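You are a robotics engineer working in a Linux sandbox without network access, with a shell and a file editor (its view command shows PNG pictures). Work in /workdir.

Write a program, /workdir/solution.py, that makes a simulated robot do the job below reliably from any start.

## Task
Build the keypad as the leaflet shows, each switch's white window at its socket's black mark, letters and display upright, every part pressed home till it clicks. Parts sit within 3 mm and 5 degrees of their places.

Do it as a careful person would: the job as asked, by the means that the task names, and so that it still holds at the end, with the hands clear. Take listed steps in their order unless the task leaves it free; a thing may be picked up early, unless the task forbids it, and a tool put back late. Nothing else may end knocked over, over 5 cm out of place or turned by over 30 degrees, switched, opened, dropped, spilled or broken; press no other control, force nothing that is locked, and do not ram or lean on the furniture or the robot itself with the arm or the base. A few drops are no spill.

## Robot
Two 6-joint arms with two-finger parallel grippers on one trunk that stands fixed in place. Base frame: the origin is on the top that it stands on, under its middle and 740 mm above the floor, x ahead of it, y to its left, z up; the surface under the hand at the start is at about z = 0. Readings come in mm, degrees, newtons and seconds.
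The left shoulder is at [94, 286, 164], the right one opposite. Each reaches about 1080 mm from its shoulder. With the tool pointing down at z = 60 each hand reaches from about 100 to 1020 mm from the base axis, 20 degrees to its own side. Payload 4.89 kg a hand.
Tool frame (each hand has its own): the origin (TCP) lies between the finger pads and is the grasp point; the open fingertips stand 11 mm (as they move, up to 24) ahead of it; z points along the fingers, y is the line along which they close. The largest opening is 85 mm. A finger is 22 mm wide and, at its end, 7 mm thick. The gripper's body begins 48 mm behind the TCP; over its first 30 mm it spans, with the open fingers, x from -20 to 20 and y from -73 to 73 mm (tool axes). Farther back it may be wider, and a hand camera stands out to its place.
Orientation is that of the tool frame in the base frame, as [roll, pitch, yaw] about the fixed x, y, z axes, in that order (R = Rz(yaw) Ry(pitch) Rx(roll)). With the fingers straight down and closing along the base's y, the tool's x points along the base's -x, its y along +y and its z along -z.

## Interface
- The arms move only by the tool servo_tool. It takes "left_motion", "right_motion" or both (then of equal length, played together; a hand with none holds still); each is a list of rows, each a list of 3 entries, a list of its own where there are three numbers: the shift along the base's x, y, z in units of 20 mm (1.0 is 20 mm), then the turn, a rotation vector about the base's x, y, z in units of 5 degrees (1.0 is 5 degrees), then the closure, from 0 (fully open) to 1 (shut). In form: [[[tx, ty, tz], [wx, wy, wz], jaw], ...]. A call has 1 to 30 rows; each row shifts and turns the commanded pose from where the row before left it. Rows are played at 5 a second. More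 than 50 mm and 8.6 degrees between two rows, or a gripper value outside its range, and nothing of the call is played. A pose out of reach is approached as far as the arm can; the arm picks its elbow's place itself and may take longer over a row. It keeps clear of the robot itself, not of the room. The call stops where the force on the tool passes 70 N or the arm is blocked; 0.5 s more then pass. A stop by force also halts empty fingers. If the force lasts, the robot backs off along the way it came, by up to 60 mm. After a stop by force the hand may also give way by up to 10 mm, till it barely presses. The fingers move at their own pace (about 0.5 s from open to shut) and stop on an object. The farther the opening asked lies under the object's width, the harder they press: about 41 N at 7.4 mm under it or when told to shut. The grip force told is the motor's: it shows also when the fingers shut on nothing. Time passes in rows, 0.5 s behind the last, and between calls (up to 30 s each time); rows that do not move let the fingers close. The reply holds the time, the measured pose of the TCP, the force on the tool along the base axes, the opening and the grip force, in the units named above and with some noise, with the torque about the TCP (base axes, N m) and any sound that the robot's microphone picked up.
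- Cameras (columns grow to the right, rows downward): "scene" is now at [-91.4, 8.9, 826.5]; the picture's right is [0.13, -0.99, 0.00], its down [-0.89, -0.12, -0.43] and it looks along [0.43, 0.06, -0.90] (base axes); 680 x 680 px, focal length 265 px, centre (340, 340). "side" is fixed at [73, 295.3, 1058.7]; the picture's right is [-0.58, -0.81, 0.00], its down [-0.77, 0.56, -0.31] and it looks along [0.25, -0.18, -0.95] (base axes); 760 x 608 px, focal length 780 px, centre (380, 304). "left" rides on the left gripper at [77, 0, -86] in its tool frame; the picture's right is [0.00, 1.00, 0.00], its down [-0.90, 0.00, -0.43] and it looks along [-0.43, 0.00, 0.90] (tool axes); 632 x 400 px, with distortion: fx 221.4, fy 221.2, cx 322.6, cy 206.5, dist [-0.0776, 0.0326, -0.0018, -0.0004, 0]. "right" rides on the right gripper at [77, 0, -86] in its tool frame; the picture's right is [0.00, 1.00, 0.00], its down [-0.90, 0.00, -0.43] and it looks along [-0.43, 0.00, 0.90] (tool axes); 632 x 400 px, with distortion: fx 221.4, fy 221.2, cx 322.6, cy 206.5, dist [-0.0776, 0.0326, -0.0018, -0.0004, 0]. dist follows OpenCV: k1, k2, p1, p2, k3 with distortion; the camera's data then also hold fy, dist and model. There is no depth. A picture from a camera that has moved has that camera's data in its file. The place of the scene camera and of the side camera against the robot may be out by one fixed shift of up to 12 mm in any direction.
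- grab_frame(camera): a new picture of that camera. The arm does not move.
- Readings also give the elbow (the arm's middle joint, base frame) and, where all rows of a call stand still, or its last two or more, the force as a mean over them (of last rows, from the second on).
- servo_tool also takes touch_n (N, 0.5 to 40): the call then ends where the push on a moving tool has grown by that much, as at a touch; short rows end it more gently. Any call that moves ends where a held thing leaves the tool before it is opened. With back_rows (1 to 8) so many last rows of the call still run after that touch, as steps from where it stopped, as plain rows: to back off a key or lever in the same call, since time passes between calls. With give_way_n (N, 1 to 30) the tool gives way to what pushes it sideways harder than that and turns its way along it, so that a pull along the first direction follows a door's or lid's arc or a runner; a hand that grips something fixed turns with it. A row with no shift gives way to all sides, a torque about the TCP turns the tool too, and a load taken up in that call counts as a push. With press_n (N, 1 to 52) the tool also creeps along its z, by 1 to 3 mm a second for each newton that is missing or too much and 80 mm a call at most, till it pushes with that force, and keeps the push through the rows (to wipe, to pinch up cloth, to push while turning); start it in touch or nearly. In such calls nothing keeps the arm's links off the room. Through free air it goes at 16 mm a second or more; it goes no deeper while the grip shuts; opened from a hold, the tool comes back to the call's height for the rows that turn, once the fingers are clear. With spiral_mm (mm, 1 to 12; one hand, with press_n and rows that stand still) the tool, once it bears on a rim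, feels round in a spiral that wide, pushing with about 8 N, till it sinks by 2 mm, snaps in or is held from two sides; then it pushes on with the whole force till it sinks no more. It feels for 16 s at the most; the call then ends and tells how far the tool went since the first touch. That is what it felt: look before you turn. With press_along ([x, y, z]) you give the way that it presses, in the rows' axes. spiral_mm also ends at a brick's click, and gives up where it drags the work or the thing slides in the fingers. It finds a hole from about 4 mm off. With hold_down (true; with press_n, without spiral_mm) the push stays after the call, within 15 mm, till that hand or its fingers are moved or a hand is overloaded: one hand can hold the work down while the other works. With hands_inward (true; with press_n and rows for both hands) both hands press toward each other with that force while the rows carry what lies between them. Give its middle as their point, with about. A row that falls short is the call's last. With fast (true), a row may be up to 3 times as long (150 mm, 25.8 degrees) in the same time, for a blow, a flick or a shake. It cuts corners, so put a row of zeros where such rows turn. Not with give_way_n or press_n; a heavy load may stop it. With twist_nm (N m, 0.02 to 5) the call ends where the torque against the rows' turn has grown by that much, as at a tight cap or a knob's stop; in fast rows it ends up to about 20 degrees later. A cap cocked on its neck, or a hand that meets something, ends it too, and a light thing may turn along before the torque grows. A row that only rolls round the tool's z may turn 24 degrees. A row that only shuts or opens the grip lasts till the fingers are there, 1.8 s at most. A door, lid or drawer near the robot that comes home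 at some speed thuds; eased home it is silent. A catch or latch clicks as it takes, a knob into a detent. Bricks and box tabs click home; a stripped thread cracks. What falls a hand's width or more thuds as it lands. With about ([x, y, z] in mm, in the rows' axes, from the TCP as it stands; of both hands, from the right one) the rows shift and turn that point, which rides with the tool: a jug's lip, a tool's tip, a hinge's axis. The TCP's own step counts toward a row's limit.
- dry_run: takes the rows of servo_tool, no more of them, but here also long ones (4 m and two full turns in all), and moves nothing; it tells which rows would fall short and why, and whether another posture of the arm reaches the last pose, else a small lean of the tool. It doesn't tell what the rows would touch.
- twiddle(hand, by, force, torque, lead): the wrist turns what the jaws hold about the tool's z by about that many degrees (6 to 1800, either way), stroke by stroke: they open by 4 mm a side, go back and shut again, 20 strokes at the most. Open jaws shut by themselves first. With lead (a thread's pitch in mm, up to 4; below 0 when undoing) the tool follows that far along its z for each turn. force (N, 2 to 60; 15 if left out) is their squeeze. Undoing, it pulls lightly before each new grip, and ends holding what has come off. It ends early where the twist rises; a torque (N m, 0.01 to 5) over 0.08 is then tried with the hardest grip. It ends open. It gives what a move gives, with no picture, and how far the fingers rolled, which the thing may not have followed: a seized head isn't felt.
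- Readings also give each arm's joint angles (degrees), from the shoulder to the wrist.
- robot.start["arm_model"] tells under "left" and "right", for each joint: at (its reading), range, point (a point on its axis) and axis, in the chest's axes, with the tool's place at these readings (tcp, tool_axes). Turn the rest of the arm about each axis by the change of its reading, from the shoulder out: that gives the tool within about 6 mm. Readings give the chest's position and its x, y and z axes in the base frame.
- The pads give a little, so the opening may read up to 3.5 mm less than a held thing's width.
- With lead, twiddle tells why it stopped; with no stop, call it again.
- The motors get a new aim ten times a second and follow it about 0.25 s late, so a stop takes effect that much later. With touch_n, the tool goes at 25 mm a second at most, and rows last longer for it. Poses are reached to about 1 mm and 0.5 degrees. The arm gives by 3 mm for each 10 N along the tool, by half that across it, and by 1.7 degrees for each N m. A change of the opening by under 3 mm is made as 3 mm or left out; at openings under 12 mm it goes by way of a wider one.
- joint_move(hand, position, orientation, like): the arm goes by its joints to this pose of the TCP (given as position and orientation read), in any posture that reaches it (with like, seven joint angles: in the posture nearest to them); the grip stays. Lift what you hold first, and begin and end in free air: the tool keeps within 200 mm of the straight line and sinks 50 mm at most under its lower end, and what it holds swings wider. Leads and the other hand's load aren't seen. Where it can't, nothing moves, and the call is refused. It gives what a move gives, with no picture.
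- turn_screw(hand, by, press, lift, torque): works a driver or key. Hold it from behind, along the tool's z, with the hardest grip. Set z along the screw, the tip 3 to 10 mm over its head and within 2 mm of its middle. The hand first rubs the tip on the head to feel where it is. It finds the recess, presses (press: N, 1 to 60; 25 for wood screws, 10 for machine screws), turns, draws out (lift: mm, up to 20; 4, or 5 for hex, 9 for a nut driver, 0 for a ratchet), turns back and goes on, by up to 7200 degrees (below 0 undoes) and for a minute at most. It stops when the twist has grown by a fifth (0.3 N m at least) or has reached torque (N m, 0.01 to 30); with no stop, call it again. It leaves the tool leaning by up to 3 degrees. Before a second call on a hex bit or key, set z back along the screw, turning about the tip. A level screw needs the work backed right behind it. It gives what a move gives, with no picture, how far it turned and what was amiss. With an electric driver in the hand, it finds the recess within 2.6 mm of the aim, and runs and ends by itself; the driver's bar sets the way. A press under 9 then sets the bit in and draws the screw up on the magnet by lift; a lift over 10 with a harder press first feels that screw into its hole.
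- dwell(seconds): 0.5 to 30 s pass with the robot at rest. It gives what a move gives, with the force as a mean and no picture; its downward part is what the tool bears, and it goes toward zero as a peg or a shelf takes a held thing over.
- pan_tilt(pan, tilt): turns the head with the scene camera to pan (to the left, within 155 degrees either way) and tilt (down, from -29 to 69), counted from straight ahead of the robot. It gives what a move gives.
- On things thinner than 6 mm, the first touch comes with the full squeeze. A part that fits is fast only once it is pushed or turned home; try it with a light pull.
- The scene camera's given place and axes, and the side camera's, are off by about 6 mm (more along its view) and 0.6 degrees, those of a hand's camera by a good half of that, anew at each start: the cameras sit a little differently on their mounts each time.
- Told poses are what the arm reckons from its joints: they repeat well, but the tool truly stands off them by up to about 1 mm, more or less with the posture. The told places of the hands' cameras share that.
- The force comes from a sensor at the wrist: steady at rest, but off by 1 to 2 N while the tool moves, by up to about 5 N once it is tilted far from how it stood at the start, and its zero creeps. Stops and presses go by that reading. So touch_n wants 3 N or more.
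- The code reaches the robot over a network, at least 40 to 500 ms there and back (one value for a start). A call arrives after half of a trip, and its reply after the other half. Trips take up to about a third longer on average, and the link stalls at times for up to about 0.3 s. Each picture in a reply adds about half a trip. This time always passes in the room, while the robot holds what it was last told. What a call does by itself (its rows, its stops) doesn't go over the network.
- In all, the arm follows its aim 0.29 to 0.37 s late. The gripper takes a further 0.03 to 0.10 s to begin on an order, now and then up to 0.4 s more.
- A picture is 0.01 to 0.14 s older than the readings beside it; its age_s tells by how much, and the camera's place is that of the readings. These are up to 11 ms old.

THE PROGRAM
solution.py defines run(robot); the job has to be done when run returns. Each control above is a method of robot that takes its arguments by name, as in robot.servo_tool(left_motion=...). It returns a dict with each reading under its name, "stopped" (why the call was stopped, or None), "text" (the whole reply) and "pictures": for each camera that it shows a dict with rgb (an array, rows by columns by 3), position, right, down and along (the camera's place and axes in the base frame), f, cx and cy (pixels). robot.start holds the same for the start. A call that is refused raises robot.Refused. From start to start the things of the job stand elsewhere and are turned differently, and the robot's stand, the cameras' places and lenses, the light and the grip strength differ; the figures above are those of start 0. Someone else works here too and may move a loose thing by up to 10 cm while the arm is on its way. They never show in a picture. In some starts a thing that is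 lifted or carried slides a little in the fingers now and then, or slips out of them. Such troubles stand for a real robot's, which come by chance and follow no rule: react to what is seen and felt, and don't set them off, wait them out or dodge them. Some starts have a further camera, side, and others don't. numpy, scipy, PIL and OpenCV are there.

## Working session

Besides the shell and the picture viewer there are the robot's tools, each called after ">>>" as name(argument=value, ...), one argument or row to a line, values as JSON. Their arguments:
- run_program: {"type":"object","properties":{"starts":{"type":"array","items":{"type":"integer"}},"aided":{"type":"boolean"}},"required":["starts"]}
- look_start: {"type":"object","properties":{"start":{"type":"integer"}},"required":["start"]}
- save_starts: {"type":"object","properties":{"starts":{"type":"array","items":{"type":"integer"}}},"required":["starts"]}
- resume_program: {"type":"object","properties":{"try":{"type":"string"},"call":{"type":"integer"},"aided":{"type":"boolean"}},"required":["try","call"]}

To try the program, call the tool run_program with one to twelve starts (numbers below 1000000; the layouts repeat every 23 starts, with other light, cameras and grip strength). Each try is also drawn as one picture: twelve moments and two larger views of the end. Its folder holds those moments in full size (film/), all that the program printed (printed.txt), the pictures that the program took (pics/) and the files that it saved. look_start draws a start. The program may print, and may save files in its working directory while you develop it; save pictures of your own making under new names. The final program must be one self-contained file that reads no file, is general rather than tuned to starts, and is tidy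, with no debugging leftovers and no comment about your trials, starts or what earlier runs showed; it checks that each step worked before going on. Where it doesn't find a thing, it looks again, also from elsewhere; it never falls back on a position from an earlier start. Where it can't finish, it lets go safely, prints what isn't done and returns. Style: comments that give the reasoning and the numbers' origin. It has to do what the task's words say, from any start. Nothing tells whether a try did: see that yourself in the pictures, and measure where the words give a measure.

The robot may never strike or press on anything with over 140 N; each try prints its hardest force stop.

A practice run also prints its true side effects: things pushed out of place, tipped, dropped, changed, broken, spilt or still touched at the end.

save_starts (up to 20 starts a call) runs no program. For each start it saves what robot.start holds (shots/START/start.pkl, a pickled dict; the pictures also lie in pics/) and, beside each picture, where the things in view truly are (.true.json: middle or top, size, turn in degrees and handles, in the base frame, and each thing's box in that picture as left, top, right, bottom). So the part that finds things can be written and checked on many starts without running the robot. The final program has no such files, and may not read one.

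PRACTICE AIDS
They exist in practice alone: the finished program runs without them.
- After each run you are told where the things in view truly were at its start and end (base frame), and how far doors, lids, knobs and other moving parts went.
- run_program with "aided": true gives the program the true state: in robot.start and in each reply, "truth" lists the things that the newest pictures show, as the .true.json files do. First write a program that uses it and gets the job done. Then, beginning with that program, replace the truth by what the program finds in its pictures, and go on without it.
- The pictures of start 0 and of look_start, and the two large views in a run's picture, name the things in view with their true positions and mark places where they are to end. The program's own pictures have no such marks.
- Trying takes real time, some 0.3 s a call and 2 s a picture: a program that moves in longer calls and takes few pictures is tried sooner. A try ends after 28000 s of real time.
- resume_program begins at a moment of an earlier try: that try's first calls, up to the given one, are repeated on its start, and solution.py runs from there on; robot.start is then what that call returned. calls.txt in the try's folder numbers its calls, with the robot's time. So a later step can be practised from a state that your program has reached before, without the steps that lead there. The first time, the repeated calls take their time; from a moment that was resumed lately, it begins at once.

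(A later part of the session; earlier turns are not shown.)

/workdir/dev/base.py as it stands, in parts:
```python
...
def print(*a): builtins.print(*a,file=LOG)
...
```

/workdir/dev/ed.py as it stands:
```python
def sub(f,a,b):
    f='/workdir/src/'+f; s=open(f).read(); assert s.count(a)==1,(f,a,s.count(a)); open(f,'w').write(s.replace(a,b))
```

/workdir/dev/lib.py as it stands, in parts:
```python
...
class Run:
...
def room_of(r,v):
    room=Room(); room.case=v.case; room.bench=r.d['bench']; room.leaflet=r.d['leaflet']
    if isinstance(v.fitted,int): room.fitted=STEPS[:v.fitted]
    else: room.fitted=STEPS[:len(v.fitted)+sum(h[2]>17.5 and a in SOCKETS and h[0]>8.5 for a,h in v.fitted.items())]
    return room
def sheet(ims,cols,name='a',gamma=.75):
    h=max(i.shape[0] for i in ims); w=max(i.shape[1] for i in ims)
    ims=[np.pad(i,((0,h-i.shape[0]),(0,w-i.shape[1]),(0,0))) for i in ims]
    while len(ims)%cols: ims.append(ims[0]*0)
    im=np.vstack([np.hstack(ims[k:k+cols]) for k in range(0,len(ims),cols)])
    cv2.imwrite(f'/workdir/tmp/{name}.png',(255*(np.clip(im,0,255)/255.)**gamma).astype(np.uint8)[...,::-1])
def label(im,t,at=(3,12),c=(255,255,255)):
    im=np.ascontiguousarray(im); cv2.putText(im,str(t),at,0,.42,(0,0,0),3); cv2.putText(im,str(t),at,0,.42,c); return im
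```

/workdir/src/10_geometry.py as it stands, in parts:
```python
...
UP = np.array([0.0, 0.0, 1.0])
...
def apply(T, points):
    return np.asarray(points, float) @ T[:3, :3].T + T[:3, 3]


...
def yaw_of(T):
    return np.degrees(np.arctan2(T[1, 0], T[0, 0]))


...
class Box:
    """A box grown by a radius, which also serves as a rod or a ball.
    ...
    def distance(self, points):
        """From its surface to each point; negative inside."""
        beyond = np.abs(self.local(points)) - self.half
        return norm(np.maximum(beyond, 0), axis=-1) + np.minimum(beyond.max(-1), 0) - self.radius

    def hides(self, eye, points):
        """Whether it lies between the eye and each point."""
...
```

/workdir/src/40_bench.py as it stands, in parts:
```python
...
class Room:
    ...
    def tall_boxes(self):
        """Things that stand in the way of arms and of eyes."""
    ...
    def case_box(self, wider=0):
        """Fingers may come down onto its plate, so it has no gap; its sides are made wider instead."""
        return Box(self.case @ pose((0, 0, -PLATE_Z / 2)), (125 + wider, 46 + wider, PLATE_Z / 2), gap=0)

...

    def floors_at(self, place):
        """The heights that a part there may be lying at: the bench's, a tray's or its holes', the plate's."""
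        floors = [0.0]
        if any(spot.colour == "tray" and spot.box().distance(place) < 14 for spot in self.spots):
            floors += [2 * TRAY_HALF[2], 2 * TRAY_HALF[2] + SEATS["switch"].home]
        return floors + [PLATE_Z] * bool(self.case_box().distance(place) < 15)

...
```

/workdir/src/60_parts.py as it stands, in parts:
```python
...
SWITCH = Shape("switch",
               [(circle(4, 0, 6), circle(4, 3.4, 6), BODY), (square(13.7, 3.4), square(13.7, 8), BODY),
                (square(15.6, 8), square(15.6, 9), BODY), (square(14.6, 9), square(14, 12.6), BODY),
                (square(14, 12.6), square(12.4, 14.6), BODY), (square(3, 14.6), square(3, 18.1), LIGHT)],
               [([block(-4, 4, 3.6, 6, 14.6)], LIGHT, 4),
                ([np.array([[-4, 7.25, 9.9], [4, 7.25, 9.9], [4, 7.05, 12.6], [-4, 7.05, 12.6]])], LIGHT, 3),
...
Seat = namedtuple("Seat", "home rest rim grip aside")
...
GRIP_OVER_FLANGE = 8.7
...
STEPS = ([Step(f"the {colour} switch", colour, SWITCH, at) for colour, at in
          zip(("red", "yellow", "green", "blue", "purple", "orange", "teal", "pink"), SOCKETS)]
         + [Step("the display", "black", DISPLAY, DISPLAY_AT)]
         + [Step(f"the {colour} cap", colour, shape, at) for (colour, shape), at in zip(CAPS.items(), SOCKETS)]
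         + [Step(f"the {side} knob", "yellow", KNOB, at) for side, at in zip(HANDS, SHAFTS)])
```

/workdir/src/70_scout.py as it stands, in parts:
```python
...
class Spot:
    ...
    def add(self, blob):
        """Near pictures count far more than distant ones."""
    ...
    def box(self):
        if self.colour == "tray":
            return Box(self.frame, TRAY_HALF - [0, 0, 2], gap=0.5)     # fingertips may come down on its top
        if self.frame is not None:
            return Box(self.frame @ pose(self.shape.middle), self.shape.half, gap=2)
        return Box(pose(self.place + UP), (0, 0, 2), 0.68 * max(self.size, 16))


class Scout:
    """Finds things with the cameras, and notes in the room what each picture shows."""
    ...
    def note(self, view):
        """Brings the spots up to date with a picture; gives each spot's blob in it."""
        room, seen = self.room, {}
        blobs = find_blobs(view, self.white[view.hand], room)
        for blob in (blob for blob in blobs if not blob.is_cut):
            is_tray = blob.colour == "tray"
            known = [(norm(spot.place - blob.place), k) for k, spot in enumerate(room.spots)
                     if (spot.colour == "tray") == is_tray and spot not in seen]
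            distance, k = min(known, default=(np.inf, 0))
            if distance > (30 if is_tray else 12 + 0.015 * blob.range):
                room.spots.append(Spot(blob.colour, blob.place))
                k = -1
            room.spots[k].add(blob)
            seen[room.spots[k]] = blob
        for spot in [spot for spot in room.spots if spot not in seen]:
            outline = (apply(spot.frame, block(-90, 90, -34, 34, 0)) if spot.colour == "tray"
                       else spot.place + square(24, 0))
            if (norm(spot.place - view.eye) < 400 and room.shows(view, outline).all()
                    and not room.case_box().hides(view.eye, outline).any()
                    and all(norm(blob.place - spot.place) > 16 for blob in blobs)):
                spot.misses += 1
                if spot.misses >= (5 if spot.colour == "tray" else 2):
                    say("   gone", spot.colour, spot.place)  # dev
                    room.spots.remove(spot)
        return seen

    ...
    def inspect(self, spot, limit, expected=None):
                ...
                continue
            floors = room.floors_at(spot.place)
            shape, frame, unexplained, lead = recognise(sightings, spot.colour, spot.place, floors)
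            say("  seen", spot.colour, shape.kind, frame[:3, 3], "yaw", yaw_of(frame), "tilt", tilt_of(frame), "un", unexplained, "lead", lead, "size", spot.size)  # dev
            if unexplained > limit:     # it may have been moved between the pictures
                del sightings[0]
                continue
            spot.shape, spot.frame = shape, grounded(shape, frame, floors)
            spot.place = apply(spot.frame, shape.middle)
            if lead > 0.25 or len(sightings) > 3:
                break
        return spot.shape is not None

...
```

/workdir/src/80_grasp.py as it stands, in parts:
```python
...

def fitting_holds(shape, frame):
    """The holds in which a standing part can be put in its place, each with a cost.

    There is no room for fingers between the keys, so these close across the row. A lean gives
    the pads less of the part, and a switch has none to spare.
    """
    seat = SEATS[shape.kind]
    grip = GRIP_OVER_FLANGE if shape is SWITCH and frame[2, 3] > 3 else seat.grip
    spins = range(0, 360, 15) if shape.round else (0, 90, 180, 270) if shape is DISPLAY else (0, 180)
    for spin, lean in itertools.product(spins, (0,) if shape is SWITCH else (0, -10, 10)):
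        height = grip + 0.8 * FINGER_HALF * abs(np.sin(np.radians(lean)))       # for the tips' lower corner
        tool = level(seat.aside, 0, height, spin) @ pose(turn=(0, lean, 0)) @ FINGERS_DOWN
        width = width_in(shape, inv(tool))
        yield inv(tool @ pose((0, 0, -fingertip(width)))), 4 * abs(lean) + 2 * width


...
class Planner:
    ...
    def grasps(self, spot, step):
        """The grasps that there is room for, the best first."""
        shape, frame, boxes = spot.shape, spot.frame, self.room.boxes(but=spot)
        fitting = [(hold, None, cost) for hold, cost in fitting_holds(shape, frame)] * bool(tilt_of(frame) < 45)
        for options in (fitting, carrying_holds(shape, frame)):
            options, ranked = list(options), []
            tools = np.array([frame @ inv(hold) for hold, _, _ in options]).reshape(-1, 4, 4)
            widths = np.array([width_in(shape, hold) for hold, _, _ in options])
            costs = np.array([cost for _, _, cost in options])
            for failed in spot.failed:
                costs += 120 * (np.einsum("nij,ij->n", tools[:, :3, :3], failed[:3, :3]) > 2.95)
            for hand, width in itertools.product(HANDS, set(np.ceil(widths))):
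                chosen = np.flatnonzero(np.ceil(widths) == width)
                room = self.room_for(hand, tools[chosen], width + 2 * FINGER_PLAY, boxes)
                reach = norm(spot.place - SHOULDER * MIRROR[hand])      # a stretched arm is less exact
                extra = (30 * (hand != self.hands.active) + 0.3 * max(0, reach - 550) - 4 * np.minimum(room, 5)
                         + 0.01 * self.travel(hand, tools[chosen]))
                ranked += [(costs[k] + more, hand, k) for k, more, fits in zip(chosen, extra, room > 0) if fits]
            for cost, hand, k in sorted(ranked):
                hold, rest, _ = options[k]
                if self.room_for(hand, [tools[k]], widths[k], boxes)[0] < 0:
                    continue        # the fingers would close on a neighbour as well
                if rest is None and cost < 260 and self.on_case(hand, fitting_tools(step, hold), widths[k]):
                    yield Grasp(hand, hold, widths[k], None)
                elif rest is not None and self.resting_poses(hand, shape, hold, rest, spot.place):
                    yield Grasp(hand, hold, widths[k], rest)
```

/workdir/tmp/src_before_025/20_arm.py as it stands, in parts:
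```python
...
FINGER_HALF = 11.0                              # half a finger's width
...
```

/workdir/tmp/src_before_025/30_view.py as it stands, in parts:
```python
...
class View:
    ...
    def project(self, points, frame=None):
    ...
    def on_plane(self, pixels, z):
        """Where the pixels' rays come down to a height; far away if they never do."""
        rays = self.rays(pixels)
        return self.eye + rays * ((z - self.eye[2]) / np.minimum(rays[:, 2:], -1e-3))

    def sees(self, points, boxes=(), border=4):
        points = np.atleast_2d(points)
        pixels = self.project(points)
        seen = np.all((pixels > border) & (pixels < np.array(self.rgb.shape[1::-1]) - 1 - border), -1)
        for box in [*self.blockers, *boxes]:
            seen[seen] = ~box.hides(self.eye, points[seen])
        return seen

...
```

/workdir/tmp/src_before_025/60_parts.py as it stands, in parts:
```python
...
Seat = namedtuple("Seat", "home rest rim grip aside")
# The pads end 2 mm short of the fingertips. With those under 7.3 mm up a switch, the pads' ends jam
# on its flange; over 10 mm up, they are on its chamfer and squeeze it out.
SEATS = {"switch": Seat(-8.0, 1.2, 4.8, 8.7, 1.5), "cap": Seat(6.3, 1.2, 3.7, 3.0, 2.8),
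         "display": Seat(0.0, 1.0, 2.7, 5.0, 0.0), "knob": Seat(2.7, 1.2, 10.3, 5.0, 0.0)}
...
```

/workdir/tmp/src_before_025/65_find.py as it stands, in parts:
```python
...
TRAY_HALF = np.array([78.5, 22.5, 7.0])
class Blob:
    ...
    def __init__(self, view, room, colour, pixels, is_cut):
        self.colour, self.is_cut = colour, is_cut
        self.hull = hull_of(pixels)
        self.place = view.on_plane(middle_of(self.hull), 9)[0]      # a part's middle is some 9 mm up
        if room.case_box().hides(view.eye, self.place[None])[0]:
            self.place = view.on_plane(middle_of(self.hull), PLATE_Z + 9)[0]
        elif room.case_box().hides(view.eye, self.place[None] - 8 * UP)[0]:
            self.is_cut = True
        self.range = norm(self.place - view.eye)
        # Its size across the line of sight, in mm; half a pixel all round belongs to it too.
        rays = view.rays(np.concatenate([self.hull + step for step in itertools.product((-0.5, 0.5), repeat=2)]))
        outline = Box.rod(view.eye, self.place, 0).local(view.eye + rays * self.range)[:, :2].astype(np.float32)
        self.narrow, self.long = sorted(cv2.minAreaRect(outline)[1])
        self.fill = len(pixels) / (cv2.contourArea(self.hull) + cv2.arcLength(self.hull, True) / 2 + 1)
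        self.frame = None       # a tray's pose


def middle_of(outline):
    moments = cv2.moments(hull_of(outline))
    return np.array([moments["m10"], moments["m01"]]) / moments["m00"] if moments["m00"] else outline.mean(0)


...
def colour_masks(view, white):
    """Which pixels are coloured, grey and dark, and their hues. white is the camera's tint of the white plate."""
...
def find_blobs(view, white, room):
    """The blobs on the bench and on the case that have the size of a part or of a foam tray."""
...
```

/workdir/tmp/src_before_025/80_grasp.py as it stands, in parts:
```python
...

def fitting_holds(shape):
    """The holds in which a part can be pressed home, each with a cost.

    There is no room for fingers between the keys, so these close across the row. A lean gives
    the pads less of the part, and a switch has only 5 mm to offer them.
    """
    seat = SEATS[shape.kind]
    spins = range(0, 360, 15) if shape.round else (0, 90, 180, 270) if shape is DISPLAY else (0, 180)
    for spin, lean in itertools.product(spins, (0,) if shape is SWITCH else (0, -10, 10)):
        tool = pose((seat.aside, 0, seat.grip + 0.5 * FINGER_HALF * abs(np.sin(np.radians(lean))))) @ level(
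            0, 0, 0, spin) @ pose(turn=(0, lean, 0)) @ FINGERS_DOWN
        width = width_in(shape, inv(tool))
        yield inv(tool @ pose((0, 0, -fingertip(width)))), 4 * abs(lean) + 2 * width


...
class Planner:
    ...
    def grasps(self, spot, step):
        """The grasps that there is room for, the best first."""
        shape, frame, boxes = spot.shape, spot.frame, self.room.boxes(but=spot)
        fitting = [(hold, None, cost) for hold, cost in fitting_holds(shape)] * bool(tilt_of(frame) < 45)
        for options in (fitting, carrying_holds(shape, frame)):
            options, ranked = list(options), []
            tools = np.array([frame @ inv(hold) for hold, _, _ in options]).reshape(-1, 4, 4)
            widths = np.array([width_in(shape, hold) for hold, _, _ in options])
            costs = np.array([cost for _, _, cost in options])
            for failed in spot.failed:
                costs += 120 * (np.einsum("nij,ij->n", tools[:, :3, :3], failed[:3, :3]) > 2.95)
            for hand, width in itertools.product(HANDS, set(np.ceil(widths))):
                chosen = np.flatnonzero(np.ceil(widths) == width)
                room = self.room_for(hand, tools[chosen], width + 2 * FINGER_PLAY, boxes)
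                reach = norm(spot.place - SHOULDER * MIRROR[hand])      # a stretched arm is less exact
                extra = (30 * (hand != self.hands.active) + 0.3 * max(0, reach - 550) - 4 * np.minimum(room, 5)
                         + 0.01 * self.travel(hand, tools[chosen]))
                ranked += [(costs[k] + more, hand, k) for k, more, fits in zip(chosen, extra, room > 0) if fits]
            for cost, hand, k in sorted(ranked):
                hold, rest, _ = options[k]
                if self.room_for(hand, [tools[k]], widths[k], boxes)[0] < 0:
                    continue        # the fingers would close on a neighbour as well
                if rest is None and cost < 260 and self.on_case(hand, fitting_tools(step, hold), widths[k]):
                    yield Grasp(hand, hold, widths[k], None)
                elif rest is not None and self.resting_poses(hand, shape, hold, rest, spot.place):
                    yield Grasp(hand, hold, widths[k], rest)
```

```bash
cd /workdir/dev; cat > t11.py <<'E'
"""replay note() on the views of a try, print the spots near a place"""
from lib import *
name,upto,x,y=sys.argv[1],int(sys.argv[2]),float(sys.argv[3]),float(sys.argv[4])
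r=Run(name); L=open(r.dir+'/log.txt').read().splitlines()
# views that were noted: not calibration, not holds
skip=set()
for k,l in enumerate(L):
    if l.startswith('  pic') and k+1<len(L) and L[k+1].strip().startswith(('hold','case','after','find case','not at home')): skip.add(int(l.split()[1]))
cal=[k for k,l in enumerate(L) if 'calibrated' in l]
for k in cal: skip|={int(l.split()[1]) for l in L[k-6:k] if l.startswith('  pic')}
room=room_of(r,r[upto]); room.doubt=4
sc=Scout.__new__(Scout); sc.room=room; sc.white=r.d['white']
for i in range(1,upto+1):
    if i in skip or not r.d['views'][i]['hand']: continue
    v=r[i]; room.case=v.case; room.fitted=STEPS[:v.fitted]
    seen=sc.note(v)
    out=[f"{s.colour}{'*' if s in seen else ''} {s.place.round()} {round(yaw_of(s.frame)) if s.colour=='tray' else round(s.size)}" for s in room.spots if norm(s.place[:2]-[x,y])<(110 if s.colour=='tray' else 45)]
    if out!=globals().get('last'): print(i,out)
    last=out
print([ (t['name'],t['centre'],t.get('yaw')) for t in r.d['views'][upto]['truth'] if norm(np.array(t['centre'][:2])-[x,y])<110])
E
python t11.py 025_start161 89 374 218 | cut -c1-220; python t11.py 025_start153 101 238 232 | cut -c1-220 | tail -14; python t11.py 025_start150 94 278 238 | cut -c1-220 | tail -14
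```

```text
8 ['orange* [375. 218.   9.] 12', 'tray* [352. 265.   7.] 116']
9 ['orange* [375. 219.   9.] 12', 'tray* [350. 264.   7.] 116']
10 ['orange [375. 219.   9.] 12', 'tray [350. 264.   7.] 116']
14 ['tray* [352. 265.   7.] 116']
22 ['tray [352. 265.   7.] 116']
23 ['tray [352. 265.   7.] 116', 'orange* [376. 222.   9.] 12']
24 ['tray [352. 265.   7.] 116', 'orange [376. 222.   9.] 12']
26 ['tray* [352. 267.   7.] 116', 'orange [376. 222.   9.] 12']
27 ['tray [352. 267.   7.] 116', 'orange [376. 222.   9.] 12']
29 ['tray [352. 267.   7.] 116']
45 ['tray [352. 267.   7.] 116', 'orange* [375. 209.   9.] 14']
51 ['tray [352. 267.   7.] 116', 'orange [375. 209.   9.] 14']
53 ['tray [352. 267.   7.] 116', 'orange* [377. 211.   9.] 14']
59 ['tray [352. 267.   7.] 116', 'orange [377. 211.   9.] 14']
81 ['tray [352. 267.   7.] 116', 'orange* [375. 220.   9.] 16']
82 ['tray [352. 267.   7.] 116', 'orange* [377. 219.   9.] 16']
83 ['tray [352. 267.   7.] 116', 'orange* [376. 219.   9.] 16']
84 ['tray* [351. 267.   7.] 116', 'orange* [374. 218.   9.] 15']
85 ['tray [351. 267.   7.] 116', 'orange* [372. 217.   9.] 14']
86 ['tray [351. 267.   7.] 116', 'orange* [373. 216.   9.] 14']
88 ['tray [351. 267.   7.] 116', 'orange [373. 216.   9.] 14']
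89 ['tray* [351. 266.   7.] 116', 'orange* [373. 216.   9.] 14']
[('key switch', [374.0, 218.0, 15.0], -64.0)]
59 ['teal* [239. 233.   9.] 17', 'tray [236. 247.   7.] 99', 'yellow* [232. 267.   9.] 17']
65 ['teal [239. 233.   9.] 17', 'tray [236. 247.   7.] 99', 'yellow [232. 267.   9.] 17']
66 ['tray [236. 247.   7.] 99']
82 ['tray [236. 247.   7.] 99', 'teal* [229. 223.   9.] 16']
83 ['tray [236. 247.   7.] 99', 'teal* [231. 226.   9.] 16']
89 ['tray [236. 247.   7.] 99', 'teal [231. 226.   9.] 16']
90 ['tray [236. 247.   7.] 99', 'teal* [228. 228.   9.] 16']
91 ['tray [236. 247.   7.] 99', 'teal* [229. 228.   9.] 16']
97 ['tray* [235. 251.   7.] 99', 'teal [229. 228.   9.] 16', 'teal* [244. 236.   9.] 18']
98 ['tray [235. 251.   7.] 99', 'teal [229. 228.   9.] 16', 'teal* [240. 237.   9.] 17']
99 ['tray [235. 251.   7.] 99', 'teal [229. 228.   9.] 16', 'teal* [240. 236.   9.] 17']
100 ['tray* [235. 249.   7.] 99', 'teal* [232. 229.   9.] 16', 'teal [240. 236.   9.] 17']
101 ['tray [235. 249.   7.] 99', 'teal* [233. 229.   9.] 17', 'teal [240. 236.   9.] 17']
[('key switch', [238.0, 232.0, 15.0], -81.0)]
22 ['pink [279. 239.   9.] 16', 'tray [197. 220.   7.] 90', 'tray [278. 221.   7.] 90']
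45 ['pink* [275. 236.   9.] 16', 'tray [197. 220.   7.] 90', 'tray [278. 221.   7.] 90']
51 ['pink [275. 236.   9.] 16', 'tray [197. 220.   7.] 90', 'tray [278. 221.   7.] 90']
61 ['pink [275. 236.   9.] 16', 'tray [197. 220.   7.] 90', 'tray [278. 221.   7.] 90', 'pink* [288. 248.   9.] 16']
67 ['pink [275. 236.   9.] 16', 'tray [197. 220.   7.] 90', 'tray [278. 221.   7.] 90', 'pink [288. 248.   9.] 16']
76 ['pink* [269. 239.   9.] 16', 'tray [197. 220.   7.] 90', 'tray* [275. 220.   7.] 90', 'pink [288. 248.   9.] 16']
77 ['pink* [273. 239.   9.] 17', 'tray [197. 220.   7.] 90', 'tray* [278. 220.   7.] 90', 'pink [288. 248.   9.] 16']
83 ['pink [273. 239.   9.] 17', 'tray [197. 220.   7.] 90', 'tray [278. 220.   7.] 90', 'pink [288. 248.   9.] 16']
85 ['pink [273. 239.   9.] 17', 'tray [197. 220.   7.] 90', 'tray [278. 220.   7.] 90', 'pink* [285. 245.   9.] 18']
91 ['pink [273. 239.   9.] 17', 'tray [197. 220.   7.] 90', 'tray [278. 220.   7.] 90', 'pink* [280. 243.   9.] 18']
92 ['pink* [273. 240.   9.] 18', 'tray [197. 220.   7.] 90', 'tray [278. 220.   7.] 90', 'pink [280. 243.   9.] 18']
93 ['pink* [274. 240.   9.] 18', 'tray [197. 220.   7.] 90', 'tray* [278. 220.   7.] 90', 'pink [280. 243.   9.] 18']
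94 ['pink* [275. 238.   9.] 18', 'tray [197. 220.   7.] 90', 'tray [278. 220.   7.] 90', 'pink [280. 243.   9.] 18']
[('key switch', [278.0, 238.0, 15.0], -90.0)]
```

```bash
cd /workdir; grep -A22 -m1 "== the red" runs/025_start152/log.txt | cut -c1-170; cat dev/crops.py; grep -m1 -B12 -A12 "finger met" runs/025_start154/log.txt | cut -c1-170
```

```text
== the red switch t 170.2
  pic 29 left call 107
  pic 30 left call 111
   gone red [560.7 324.7   9. ]
  pic 31 left call 115
  pic 32 left call 120
  seen red switch [520.4 258.6   8.9] yaw 1.27 tilt 98.07 un 0.05 lead 0.92 size 17.68
  grasp left [ -6. 447.  29.   1.  76.  85.] width 15.74 rest 32.0
  pic 33 left call 125
  pre [ 0.2 -0.3  0. ] [-0.  -0.  -1.8] un 0.09
SETBACK a finger met something
== the red switch t 233.9
  pic 34 left call 135
  pic 35 left call 139
  seen red switch [520.1 258.9   8.2] yaw -1.08 tilt 95.8 un 0.08 lead 1.0 size 17.8
  grasp left [-13. 444.  29.   7.  64.  74.] width 15.79 rest 32.0
  pic 36 left call 144
  pre [ 0.9 -0.5  0. ] [-0.   0.   1.8] un 0.05
SETBACK a finger met something
== the red switch t 271.1
  pic 37 left call 155
  pic 38 left call 159
  seen red switch [520.1 258.6   8.4] yaw -1.18 tilt 95.84 un 0.07 lead 1.0 size 17.87
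"""python crops.py R RUN:i,j,k ... : crops round the spot between the fingers / the tracked part"""
from lib import *
import sys
R=int(sys.argv[1]); ims=[]; SH=dict(CAPS,switch=SWITCH,display=DISPLAY,knob=KNOB); cols=0
for a in sys.argv[2:]:
    name,idx=a.split(':'); r=Run(name); D={i:(n,F) for i,n,F in r.d['dbg']}; cols=max(cols,len(idx.split(',')))
    for i in map(int,idx.split(',')):
        v=r[i]; m=apply(D[i][1],SH[D[i][0]].middle) if i in D else apply(v.tool,(0,0,22))
        c=v.project(m).astype(int); im=cv2.resize(np.pad(v.rgb,((R,R),(R,R),(0,0)))[c[1]:c[1]+2*R,c[0]:c[0]+2*R],(300,300),interpolation=cv2.INTER_CUBIC)
        t=min(v.truth,key=lambda t:norm(t['centre']-m)) if v.truth else {}
        ims.append(label(im,f"{name[-2:]}:{i} w{v.width:.1f} t{t.get('tilt')} z{t.get('centre',[0]*3)[2]}"))
sheet(ims,min(max(cols,4),5),gamma=.6)
    push [-0.2 -0.2 -1.4] [-1.2 -2.4 11.2] 0.0 True
  RESULT2 True
  pic 43 right call 204
  after 0.57
== the green switch t 434.3
  pic 44 left call 212
   gone black [235.1 369.6   9. ]
  pic 45 left call 216
  seen green switch [258.2 378.8   0.7] yaw -18.38 tilt 32.33 un 0.03 lead 1.39 size 17.6
  grasp left [-18. 219.  30.  11.  98. 145.] width 15.83 rest 0.0
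  pic 46 left call 221
  pre [ 0.5 -0.1  0. ] [-0.  -0.   0.4] un 0.03
SETBACK a finger met something
== the green switch t 493.9
  pic 47 left call 231
  pic 48 left call 235
  seen green switch [257.8 378.6   0.2] yaw -17.64 tilt 32.08 un 0.03 lead 1.2 size 17.34
  grasp left [-18. 219.  30.  11.  99. -37.] width 16.13 rest 0.0
  pic 49 left call 240
  pre [-0.3 -0.2  0. ] [ 0.   0.  -1.2] un 0.04
SETBACK a finger met something
== the green switch t 531.5
  pic 50 left call 250
  pic 51 left call 254
  seen green switch [257.9 379.1   0.2] yaw -18.13 tilt 32.15 un 0.03 lead 1.12 size 17.3
```

```bash
cd /workdir/dev; python - <<'E'
from lib import *
ims=[]
for n,ii in (('025_start152',(30,33,36)),('025_start154',(44,46,49))):
    r=Run(n)
    for i in ii: ims.append(label(r[i].rgb,f'{n[-3:]}:{i}'))
sheet(ims,3,gamma=.7)
E
python t11.py 025_start152 36 520 268 | cut -c1-220 | tail -8;  python t11.py 025_start154 49 253 380 | cut -c1-220 | tail -8
```

```text
12 ['tray [483. 323.   7.] 81']
14 ['tray* [484. 323.   7.] 81']
22 ['tray [484. 323.   7.] 81']
29 ['tray [484. 323.   7.] 81', 'red* [520. 265.   9.] 16']
30 ['tray [484. 323.   7.] 81', 'red* [520. 266.   9.] 17']
31 ['tray [484. 323.   7.] 81', 'red* [520. 267.   9.] 17']
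32 ['tray [484. 323.   7.] 81', 'red* [520. 267.   9.] 18']
[('key switch', [520.0, 268.0, 8.0], -1.0), ('key switch', [476.0, 273.0, 15.0], -99.0)]
36 ['green [254. 380.   9.] 18', 'tray [197. 318.   7.] 90', 'tray [316. 348.   7.] 116', 'black [235. 370.   9.] 23']
44 ['green* [254. 380.   9.] 17', 'tray [197. 318.   7.] 90', 'tray [316. 348.   7.] 116']
45 ['green* [255. 379.   9.] 18', 'tray [197. 318.   7.] 90', 'tray [316. 348.   7.] 116']
46 ['green* [255. 379.   9.] 17', 'tray [197. 318.   7.] 90', 'tray [316. 348.   7.] 116']
47 ['green* [255. 379.   9.] 17', 'tray* [195. 319.   7.] 90', 'tray [316. 348.   7.] 116']
48 ['green* [255. 379.   9.] 17', 'tray [195. 319.   7.] 90', 'tray [316. 348.   7.] 116']
49 ['green* [255. 379.   9.] 17', 'tray* [198. 319.   7.] 90', 'tray [316. 348.   7.] 116']
[('key switch', [253.0, 380.0, 8.0], -18.0)]
```

View /workdir/tmp/a.png

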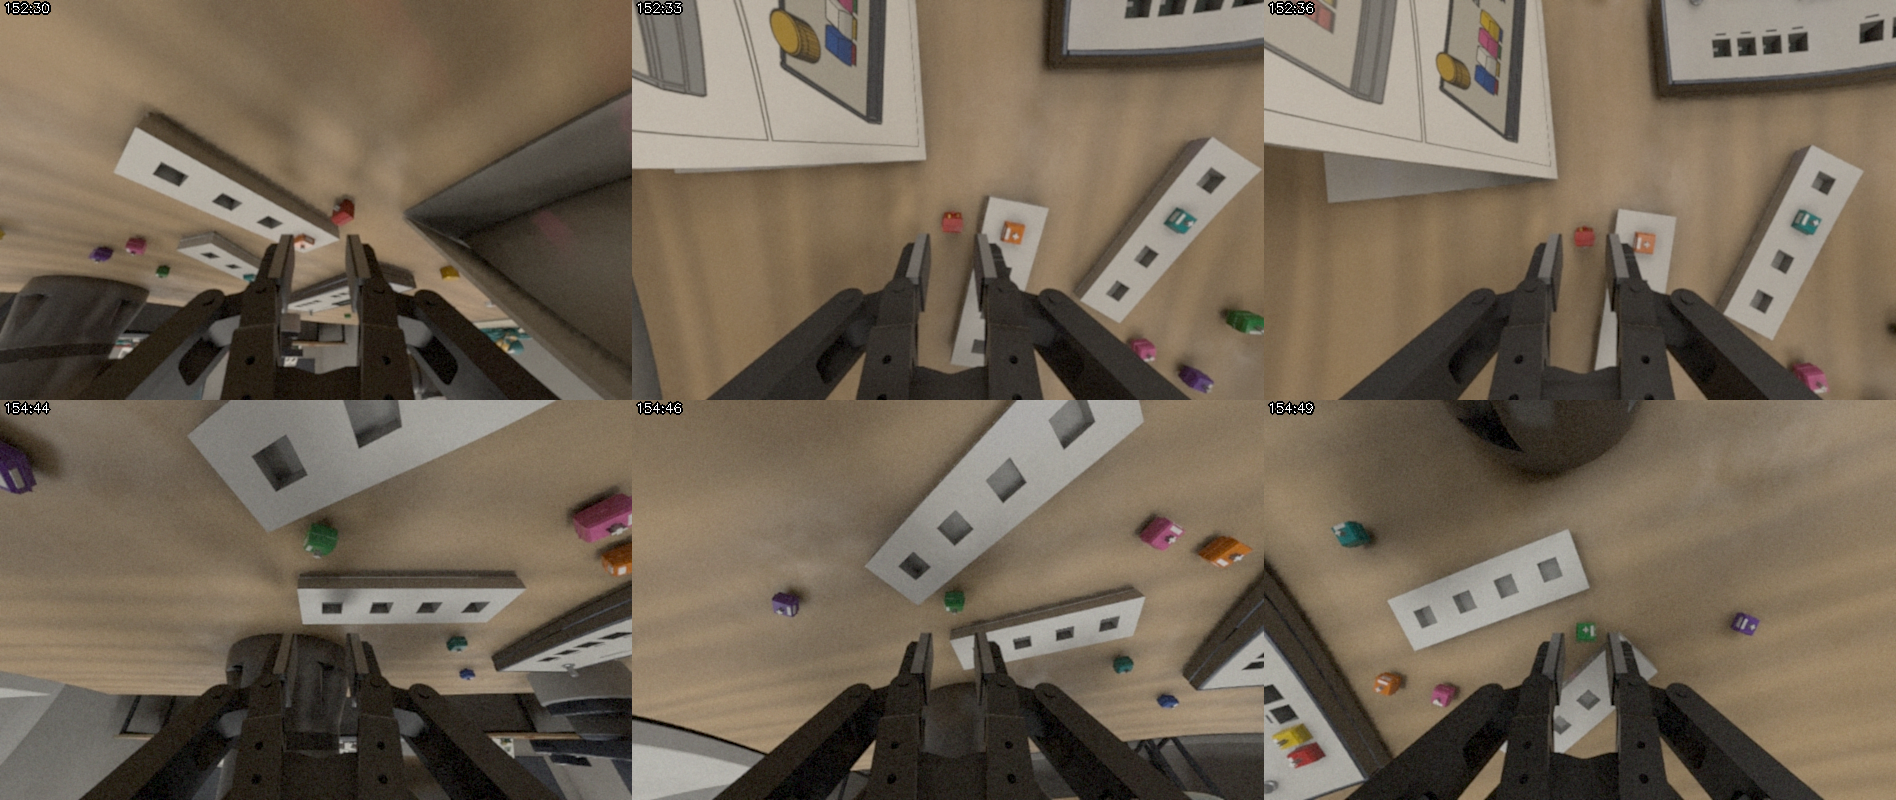

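```bash
cd /workdir/dev; cp ../tmp/src_before_025/90_job.py ../src/90_job.py; cp ../tmp/src_before_025/60_parts.py ../src/60_parts.py; python - <<'E'
from ed import sub
sub('60_parts.py','''# The pads end 2 mm short of the fingertips. With those under 7.3 mm up a switch, the pads' ends jam
# on its flange; over 10 mm up, they are on its chamfer and squeeze it out.
SEATS = {"switch": Seat(-8.0, 1.2, 4.8, 8.7, 1.5), "cap": Seat(6.3, 1.2, 3.7, 3.0, 2.8),''','''# The pads end 2 mm short of the fingertips. With those under 8 mm up a switch, they meet the plate
# before it is home; over 10 mm up, the pads are on its chamfer and squeeze it out.
SEATS = {"switch": Seat(-8.0, 1.2, 4.8, 8.7, 1.5), "cap": Seat(6.3, 1.2, 3.7, 1.8, 2.8),''')
sub('80_grasp.py','''def fitting_holds(shape, frame):
    """The holds in which a standing part can be put in its place, each with a cost.
''','''def fitting_holds(shape):
    """The holds in which a part can be pressed home, each with a cost.
''')
sub('80_grasp.py','''    grip = GRIP_OVER_FLANGE if shape is SWITCH and frame[2, 3] > 3 else seat.grip
''','')
sub('80_grasp.py','height = grip + 0.8 * FINGER_HALF * abs(np.sin(np.radians(lean)))       #','height = seat.grip + 0.8 * FINGER_HALF * abs(np.sin(np.radians(lean)))      #')
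sub('80_grasp.py','in fitting_holds(shape, frame)]','in fitting_holds(shape)]')
sub('80_grasp.py','''            for failed in spot.failed:
                costs += 120 * (np.einsum("nij,ij->n", tools[:, :3, :3], failed[:3, :3]) > 2.95)
''','''            for failed in spot.failed:      # next try another lean, and soon another line to close along
                costs += 50 * (np.einsum("nij,ij->n", tools[:, :3, :3], failed[:3, :3]) > 2.95)
                costs += 110 * (np.abs(tools[:, :3, 1] @ failed[:3, 1]) > 0.95)
''')
sub('70_scout.py','''            return Box(self.frame, TRAY_HALF - [0, 0, 2], gap=0.5)     # fingertips may come down on its top
''','''            return Box(self.frame, TRAY_HALF + [3, 3, -2], gap=0.5)     # fingertips may come down on its top
''')
sub('70_scout.py','''                    and all(norm(blob.place - spot.place) > 16 for blob in blobs)):
''','''                    and not any(may_hide(blob, spot) for blob in blobs)):
''')
sub('70_scout.py','''        """Brings the spots up to date with a picture; gives each spot's blob in it."""
        room, seen = self.room, {}
''','''        """Brings the spots up to date with a picture; gives each spot's blob in it."""
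        def may_hide(blob, spot):       # parts that touch make one blob; a whole one of its own colour is its double
            return norm(blob.place - spot.place) < 16 and (blob.is_cut or blob.colour != spot.colour)

        room, seen = self.room, {}
''')
sub('70_scout.py','''            spot.place = apply(spot.frame, shape.middle)
''','''            spot.place = apply(spot.frame, shape.middle)
            room.spots = [other for other in room.spots       # no other part can be that near
                          if other is spot or other.colour == "tray" or norm((other.place - spot.place)[:2]) > 13]
''')
sub('65_find.py','''        elif room.case_box().hides(view.eye, self.place[None] - 8 * UP)[0]:
''','''        elif any(tray.hides(view.eye, self.place[None])[0] for tray in room.trays()):
            self.place = view.on_plane(middle_of(self.hull), 2 * TRAY_HALF[2] + 4)[0]
        elif room.case_box().hides(view.eye, self.place[None] - 8 * UP)[0]:
''')
sub('40_bench.py','''    def floors_at(self, place):''','''    def trays(self):
        return [spot.box() for spot in self.spots if spot.colour == "tray"]

    def floors_at(self, place):''')
sub('40_bench.py','''        if any(spot.colour == "tray" and spot.box().distance(place) < 14 for spot in self.spots):
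''','''        if any(tray.distance(place) < 14 for tray in self.trays()):
''')
E
python t11.py 025_start161 89 374 218 | cut -c1-220|tail -12; python t11.py 025_start153 101 238 232 | cut -c1-220 | tail -8; python t11.py 025_start150 94 278 238 | cut -c1-220 | tail -8
```

```text
45 ['tray [352. 267.   7.] 116', 'orange* [373. 219.  18.] 13']
51 ['tray [352. 267.   7.] 116', 'orange [373. 219.  18.] 13']
53 ['tray [352. 267.   7.] 116', 'orange* [373. 219.  18.] 13']
59 ['tray [352. 267.   7.] 116', 'orange [373. 219.  18.] 13']
81 ['tray [352. 267.   7.] 116', 'orange* [373. 216.  18.] 14']
82 ['tray [352. 267.   7.] 116', 'orange* [373. 217.  18.] 14']
84 ['tray* [351. 267.   7.] 116', 'orange [373. 217.  18.] 14']
85 ['tray [351. 267.   7.] 116']
86 ['tray [351. 267.   7.] 116', 'orange* [372. 221.  18.] 14']
88 ['tray [351. 267.   7.] 116', 'orange [372. 221.  18.] 14']
89 ['tray* [351. 266.   7.] 116', 'orange* [372. 220.  18.] 14']
[('key switch', [374.0, 218.0, 15.0], -64.0)]
82 ['teal* [239. 232.  18.] 16', 'tray [236. 247.   7.] 99']
89 ['teal [239. 232.  18.] 16', 'tray [236. 247.   7.] 99']
90 ['teal* [239. 232.  18.] 15', 'tray [236. 247.   7.] 99']
97 ['teal* [238. 232.  18.] 16', 'tray* [235. 251.   7.] 99']
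98 ['teal* [239. 231.  18.] 15', 'tray [235. 251.   7.] 99']
100 ['teal* [239. 232.  18.] 15', 'tray* [235. 249.   7.] 99']
101 ['teal* [239. 232.  18.] 15', 'tray [235. 249.   7.] 99']
[('key switch', [238.0, 232.0, 15.0], -81.0)]
77 ['pink* [278. 237.  17.] 16', 'tray [197. 220.   7.] 90', 'tray* [278. 220.   7.] 90']
83 ['pink [278. 237.  17.] 16', 'tray [197. 220.   7.] 90', 'tray [278. 220.   7.] 90']
85 ['pink* [278. 237.  17.] 16', 'tray [197. 220.   7.] 90', 'tray [278. 220.   7.] 90']
91 ['pink* [277. 237.  18.] 16', 'tray [197. 220.   7.] 90', 'tray [278. 220.   7.] 90']
92 ['pink* [278. 236.  18.] 16', 'tray [197. 220.   7.] 90', 'tray [278. 220.   7.] 90']
93 ['pink* [278. 237.  18.] 16', 'tray [197. 220.   7.] 90', 'tray* [278. 220.   7.] 90']
94 ['pink* [278. 237.  18.] 16', 'tray [197. 220.   7.] 90', 'tray [278. 220.   7.] 90']
[('key switch', [278.0, 238.0, 15.0], -90.0)]
```

```bash
cd /workdir; grep -A52 -m1 "== the yellow cap" runs/025_start149/log.txt | cut -c1-250; grep -B6 -A3 "out of reach)" runs/025_start156/log.txt | cut -c1-250
```

```text
== the yellow cap t 1157.2
  pic 118 right call 681
    dry run: 20 right hand would fall short: row 20 (row 20: the arm would meet the robot's body; short by 4.0 mm and 1.0 degrees; no clear posture reaches the last pose from here; it does with the tool turned by [-2 [ 48. 234.  98.  36. 127. 140.] [
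  pic 119 right call 686
  seen yellow cap [ 149.6 -363.8   -0.7] yaw 41.41 tilt 1.67 un 0.03 lead 1.55 size 18.99
    dry run: 11 right hand would fall short: row 10 (row 10: the arm would meet the robot's body; short by 6.0 mm and 1.0 degrees; another posture of the arm reaches the last pose) [ 12. 277.  66.  46. 112. 160.] [6.6]
    dry run: 17 right hand would fall short: row 16, 17 (row 16: the arm would meet the robot's body; short by 6.0 mm and 1.0 degrees; another posture of the arm reaches the last pose) [ 12. 277.  66.  46. 112. 160.] [6.6]
    dry run: 21 right hand would fall short: row 20, 21 (row 20: the arm would meet the robot's body; short by 6.0 mm and 2.0 degrees; another posture of the arm reaches the last pose) [ 12. 277.  66.  46. 112. -20.] [6.6]
    dry run: 15 right hand would fall short: row 14, 15 (row 14: the arm would meet the robot's body; short by 7.0 mm and 2.0 degrees; another posture of the arm reaches the last pose) [ 12. 277.  66.  46. 112. -20.] [6.6]
    dry run: 23 right hand would fall short: row 23 (row 23: the arm would meet the robot's body; short by 34.0 mm and 0.0 degrees; another posture of the arm reaches the last pose) [  3. 278.  66.  47. 108. -16.] [7.5]
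    dry run: 23 right hand would fall short: row 23 (row 23: the arm would meet the robot's body; short by 22.0 mm and 0.0 degrees; another posture of the arm reaches the last pose) [  3. 278.  66.  47. 108. -16.] [7.5]
SETBACK the fingers have no room round it
== the yellow cap t 1186.3
  pic 120 right call 699
    dry run: 10 right hand would fall short: row 9, 10 (row 9: the arm would meet the robot's body; short by 4.0 mm and 7.0 degrees; no clear posture reaches the last pose from here; it does with the tool turned by [ [ 48. 231.  96.  36. 127. 140.] [
    dry run: 23 right hand would fall short: row 23 (row 23: the arm would meet the robot's body; short by 10.0 mm and 3.0 degrees; no clear posture reaches the last pose from here; it does with the tool turned by [- [ 48. 231.  96.  36. 127. 140.] [
  pic 121 right call 705
  seen yellow cap [ 149.1 -363.8   -1. ] yaw 41.65 tilt 0.87 un 0.02 lead 1.52 size 19.44
    dry run: 8 right hand would fall short: row 7, 8 (row 7: the arm would meet the robot's body; short by 9.0 mm and 7.0 degrees; another posture of the arm reaches the last pose) [ 13. 277.  66.  46. 112. 160.] [6.]
    dry run: 9 right hand would fall short: row 8, 9 (row 8: the arm would meet the robot's body; short by 6.0 mm and 2.0 degrees; another posture of the arm reaches the last pose) [ 13. 277.  66.  46. 112. 160.] [6.]
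    dry run: 18 right hand would fall short: row 17, 18 (row 17: the arm would meet the robot's body; short by 9.0 mm and 4.0 degrees; another posture of the arm reaches the last pose) [ 13. 277.  66.  46. 112. -20.] [6.]
    dry run: 18 right hand would fall short: row 17, 18 (row 17: the arm would meet the robot's body; short by 9.0 mm and 4.0 degrees; another posture of the arm reaches the last pose) [ 13. 277.  66.  46. 112. -20.] [6.]
    dry run: 16 right hand would fall short: row 16 (row 16: the arm would meet the robot's body; short by 34.0 mm and 0.0 degrees; another posture of the arm reaches the last pose) [  3. 277.  66.  47. 108. -16.] [7.]
    dry run: 16 right hand would fall short: row 16 (row 16: the arm would meet the robot's body; short by 39.0 mm and 0.0 degrees; another posture of the arm reaches the last pose) [  3. 277.  66.  47. 108. -16.] [7.]
SETBACK the fingers have no room round it
== the yellow cap t 1211.0
  pic 122 right call 717
  pic 123 right call 721
  seen yellow cap [ 149.4 -363.8   -0.7] yaw 41.87 tilt 1.67 un 0.02 lead 1.47 size 19.6
    dry run: 9 right hand would fall short: row 8 (row 8: the arm would meet the robot's body; short by 6.0 mm and 1.0 degrees; another posture of the arm reaches the last pose) [ 13. 277.  66.  46. 112. 160.] [6.4]
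    dry run: 9 right hand would fall short: row 7, 8, 9 (row 7: the arm would meet the robot's body; short by 6.0 mm and 6.0 degrees; another posture of the arm reaches the last pose) [ 13. 277.  66.  46. 112. 160.] [6.4]
    dry run: 23 right hand would fall short: row 22 (row 22: the arm would meet the robot's body; short by 6.0 mm and 1.0 degrees; another posture of the arm reaches the last pose) [ 13. 277.  66.  46. 112. -20.] [6.4]
    dry run: 15 right hand would fall short: row 14, 15 (row 14: the arm would meet the robot's body; short by 7.0 mm and 2.0 degrees; another posture of the arm reaches the last pose) [ 13. 277.  66.  46. 112. -20.] [6.4]
  grasp right [  3. 278.  26.  47. 108. -16.] width 22.05 rest 0.0
  pic 124 right call 731
  pre [0.4 0.9 0. ] [ 0.  0. -0.] un 0.05
    stop: None ["right hand out of reach, approached as far as the arm can: row 2 (row 2: the arm would meet the robot's body; short by 11.0 mm and 0.0 degrees)"]
    stop: None ["right hand out of reach, approached as far as the arm can: row 1 (row 1: the arm would meet the robot's body; short by 3.0 mm and 0.0 degrees)"]
  at [-0.2  0.2  0.1] [-0.3  0.4 -0.1] [1.5 0.6 0.5]
  width 17.6 43.1 [1.4 0.5 0.6]
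  pic 125 right call 739
  hold [ 0.3 -0.   0. ] 17.6 un 0.28
    stop: None ["right hand out of reach, approached as far as the arm can: row 2 (row 2: the arm would meet the robot's body; short by 8.0 mm and 0.0 degrees)"]
  pic 126 right call 742
  hold [ 0.6 -0.   0. ] 17.6 un 0.3
  pic 127 right call 746
  hold [0.8 0.  0. ] 17.6 un 0.23
  down [-0.  -0.3  0.1] [0.1 0.1 0.1] [1.5 0.6 0.7] stopped in row 10 (right hand): the force on the tool changed by as much as was asked; the commanded pose now lies on the row's line, as far along as the tool got
== the yellow cap t 1274.0
  pic 128 right call 755
  pic 129 right call 759
  seen yellow cap [ 349.8 -126.4   -0.2] yaw 44.27 tilt 0.93 un 0.03 lead 1.57 size 20.54
  grasp right [ 27. 393.  26.  -0.  90. -18.] width 18.0 rest None
  after 0.78
== the yellow switch t 276.0
  pic 36 left call 151
    dry run: 10 left hand would fall short: row 4, 5 (row 4: the arm would meet the robot's body; short by 2.0 mm and 6.0 degrees; no clear posture reaches the last pose from here; it does with the tool turned by [5. [ 35. 277.  73.  47. 109. 164.] [
    dry run: 22 left hand would fall short: row 22 (row 22: the arm would meet the robot's body; short by 5.0 mm and 0.0 degrees; no clear posture reaches the last pose from here; it does with the tool turned by [5.0 [ 35. 277.  73.  47. 109. 164.] [
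    stop: None ["left hand out of reach, approached as far as the arm can: row 3 (row 3: the arm would meet the robot's body; short by 2.0 mm and 7.0 degrees)"]
SETBACK the left arm did not get there (out of reach)
== the yellow switch t 288.3
    dry run: 2 left hand would fall short: row 1, 2 (row 1: the arm would meet the robot's body; short by 7.0 mm and 7.0 degrees; no clear posture reaches the last pose from here) [ 64. 235.  73.  34. 129. 137.] [12.6]
    dry run: 2 left hand would fall short: row 1, 2 (row 1: the arm would meet the robot's body; short by 7.0 mm and 7.0 degrees; no clear posture reaches the last pose from here) [ 64. 235.  73.  34. 129. 137.] [12.6]
```

```bash
cd /workdir/dev; python - <<'E'
from lib import *
r=Run('025_start161'); ims=[]; P=np.array([374,218,18.])
for i in (10,14,84,85,87,88):
    v=r[i]; c=v.project(P).astype(int); R=22
    col,grey,dark,h=colour_masks(v,r.d['white'][v.hand])
    cr=lambda a:cv2.resize(np.pad(a,((R,R),(R,R),(0,0)))[c[1]:c[1]+2*R,c[0]:c[0]+2*R],(264,264),interpolation=cv2.INTER_NEAREST)
    room=room_of(r,v); room.doubt=4
    b=[(b.colour,round(b.narrow),round(b.long),round(b.fill,2),b.is_cut) for b in find_blobs(v,r.d['white'][v.hand],room) if norm(b.place-P)<30]
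    print(i,round(norm(v.eye-P)),b,v.sees(P,room.tall_boxes()))
    ims.append((label(cr(v.rgb),i),cr(np.uint8(np.dstack([col,grey,dark])*255))))
sheet([a for a,b in ims]+[b for a,b in ims],6)
E
```

```text
10 380 [] [ True]
14 291 [] [ True]
84 111 [('orange', 10, 15, 0.78, np.False_)] [ True]
85 106 [('orange', 10, 13, 0.86, np.False_)] [ True]
87 109 [('orange', 14, 16, 0.86, np.False_)] [ True]
88 108 [] [ True]
```

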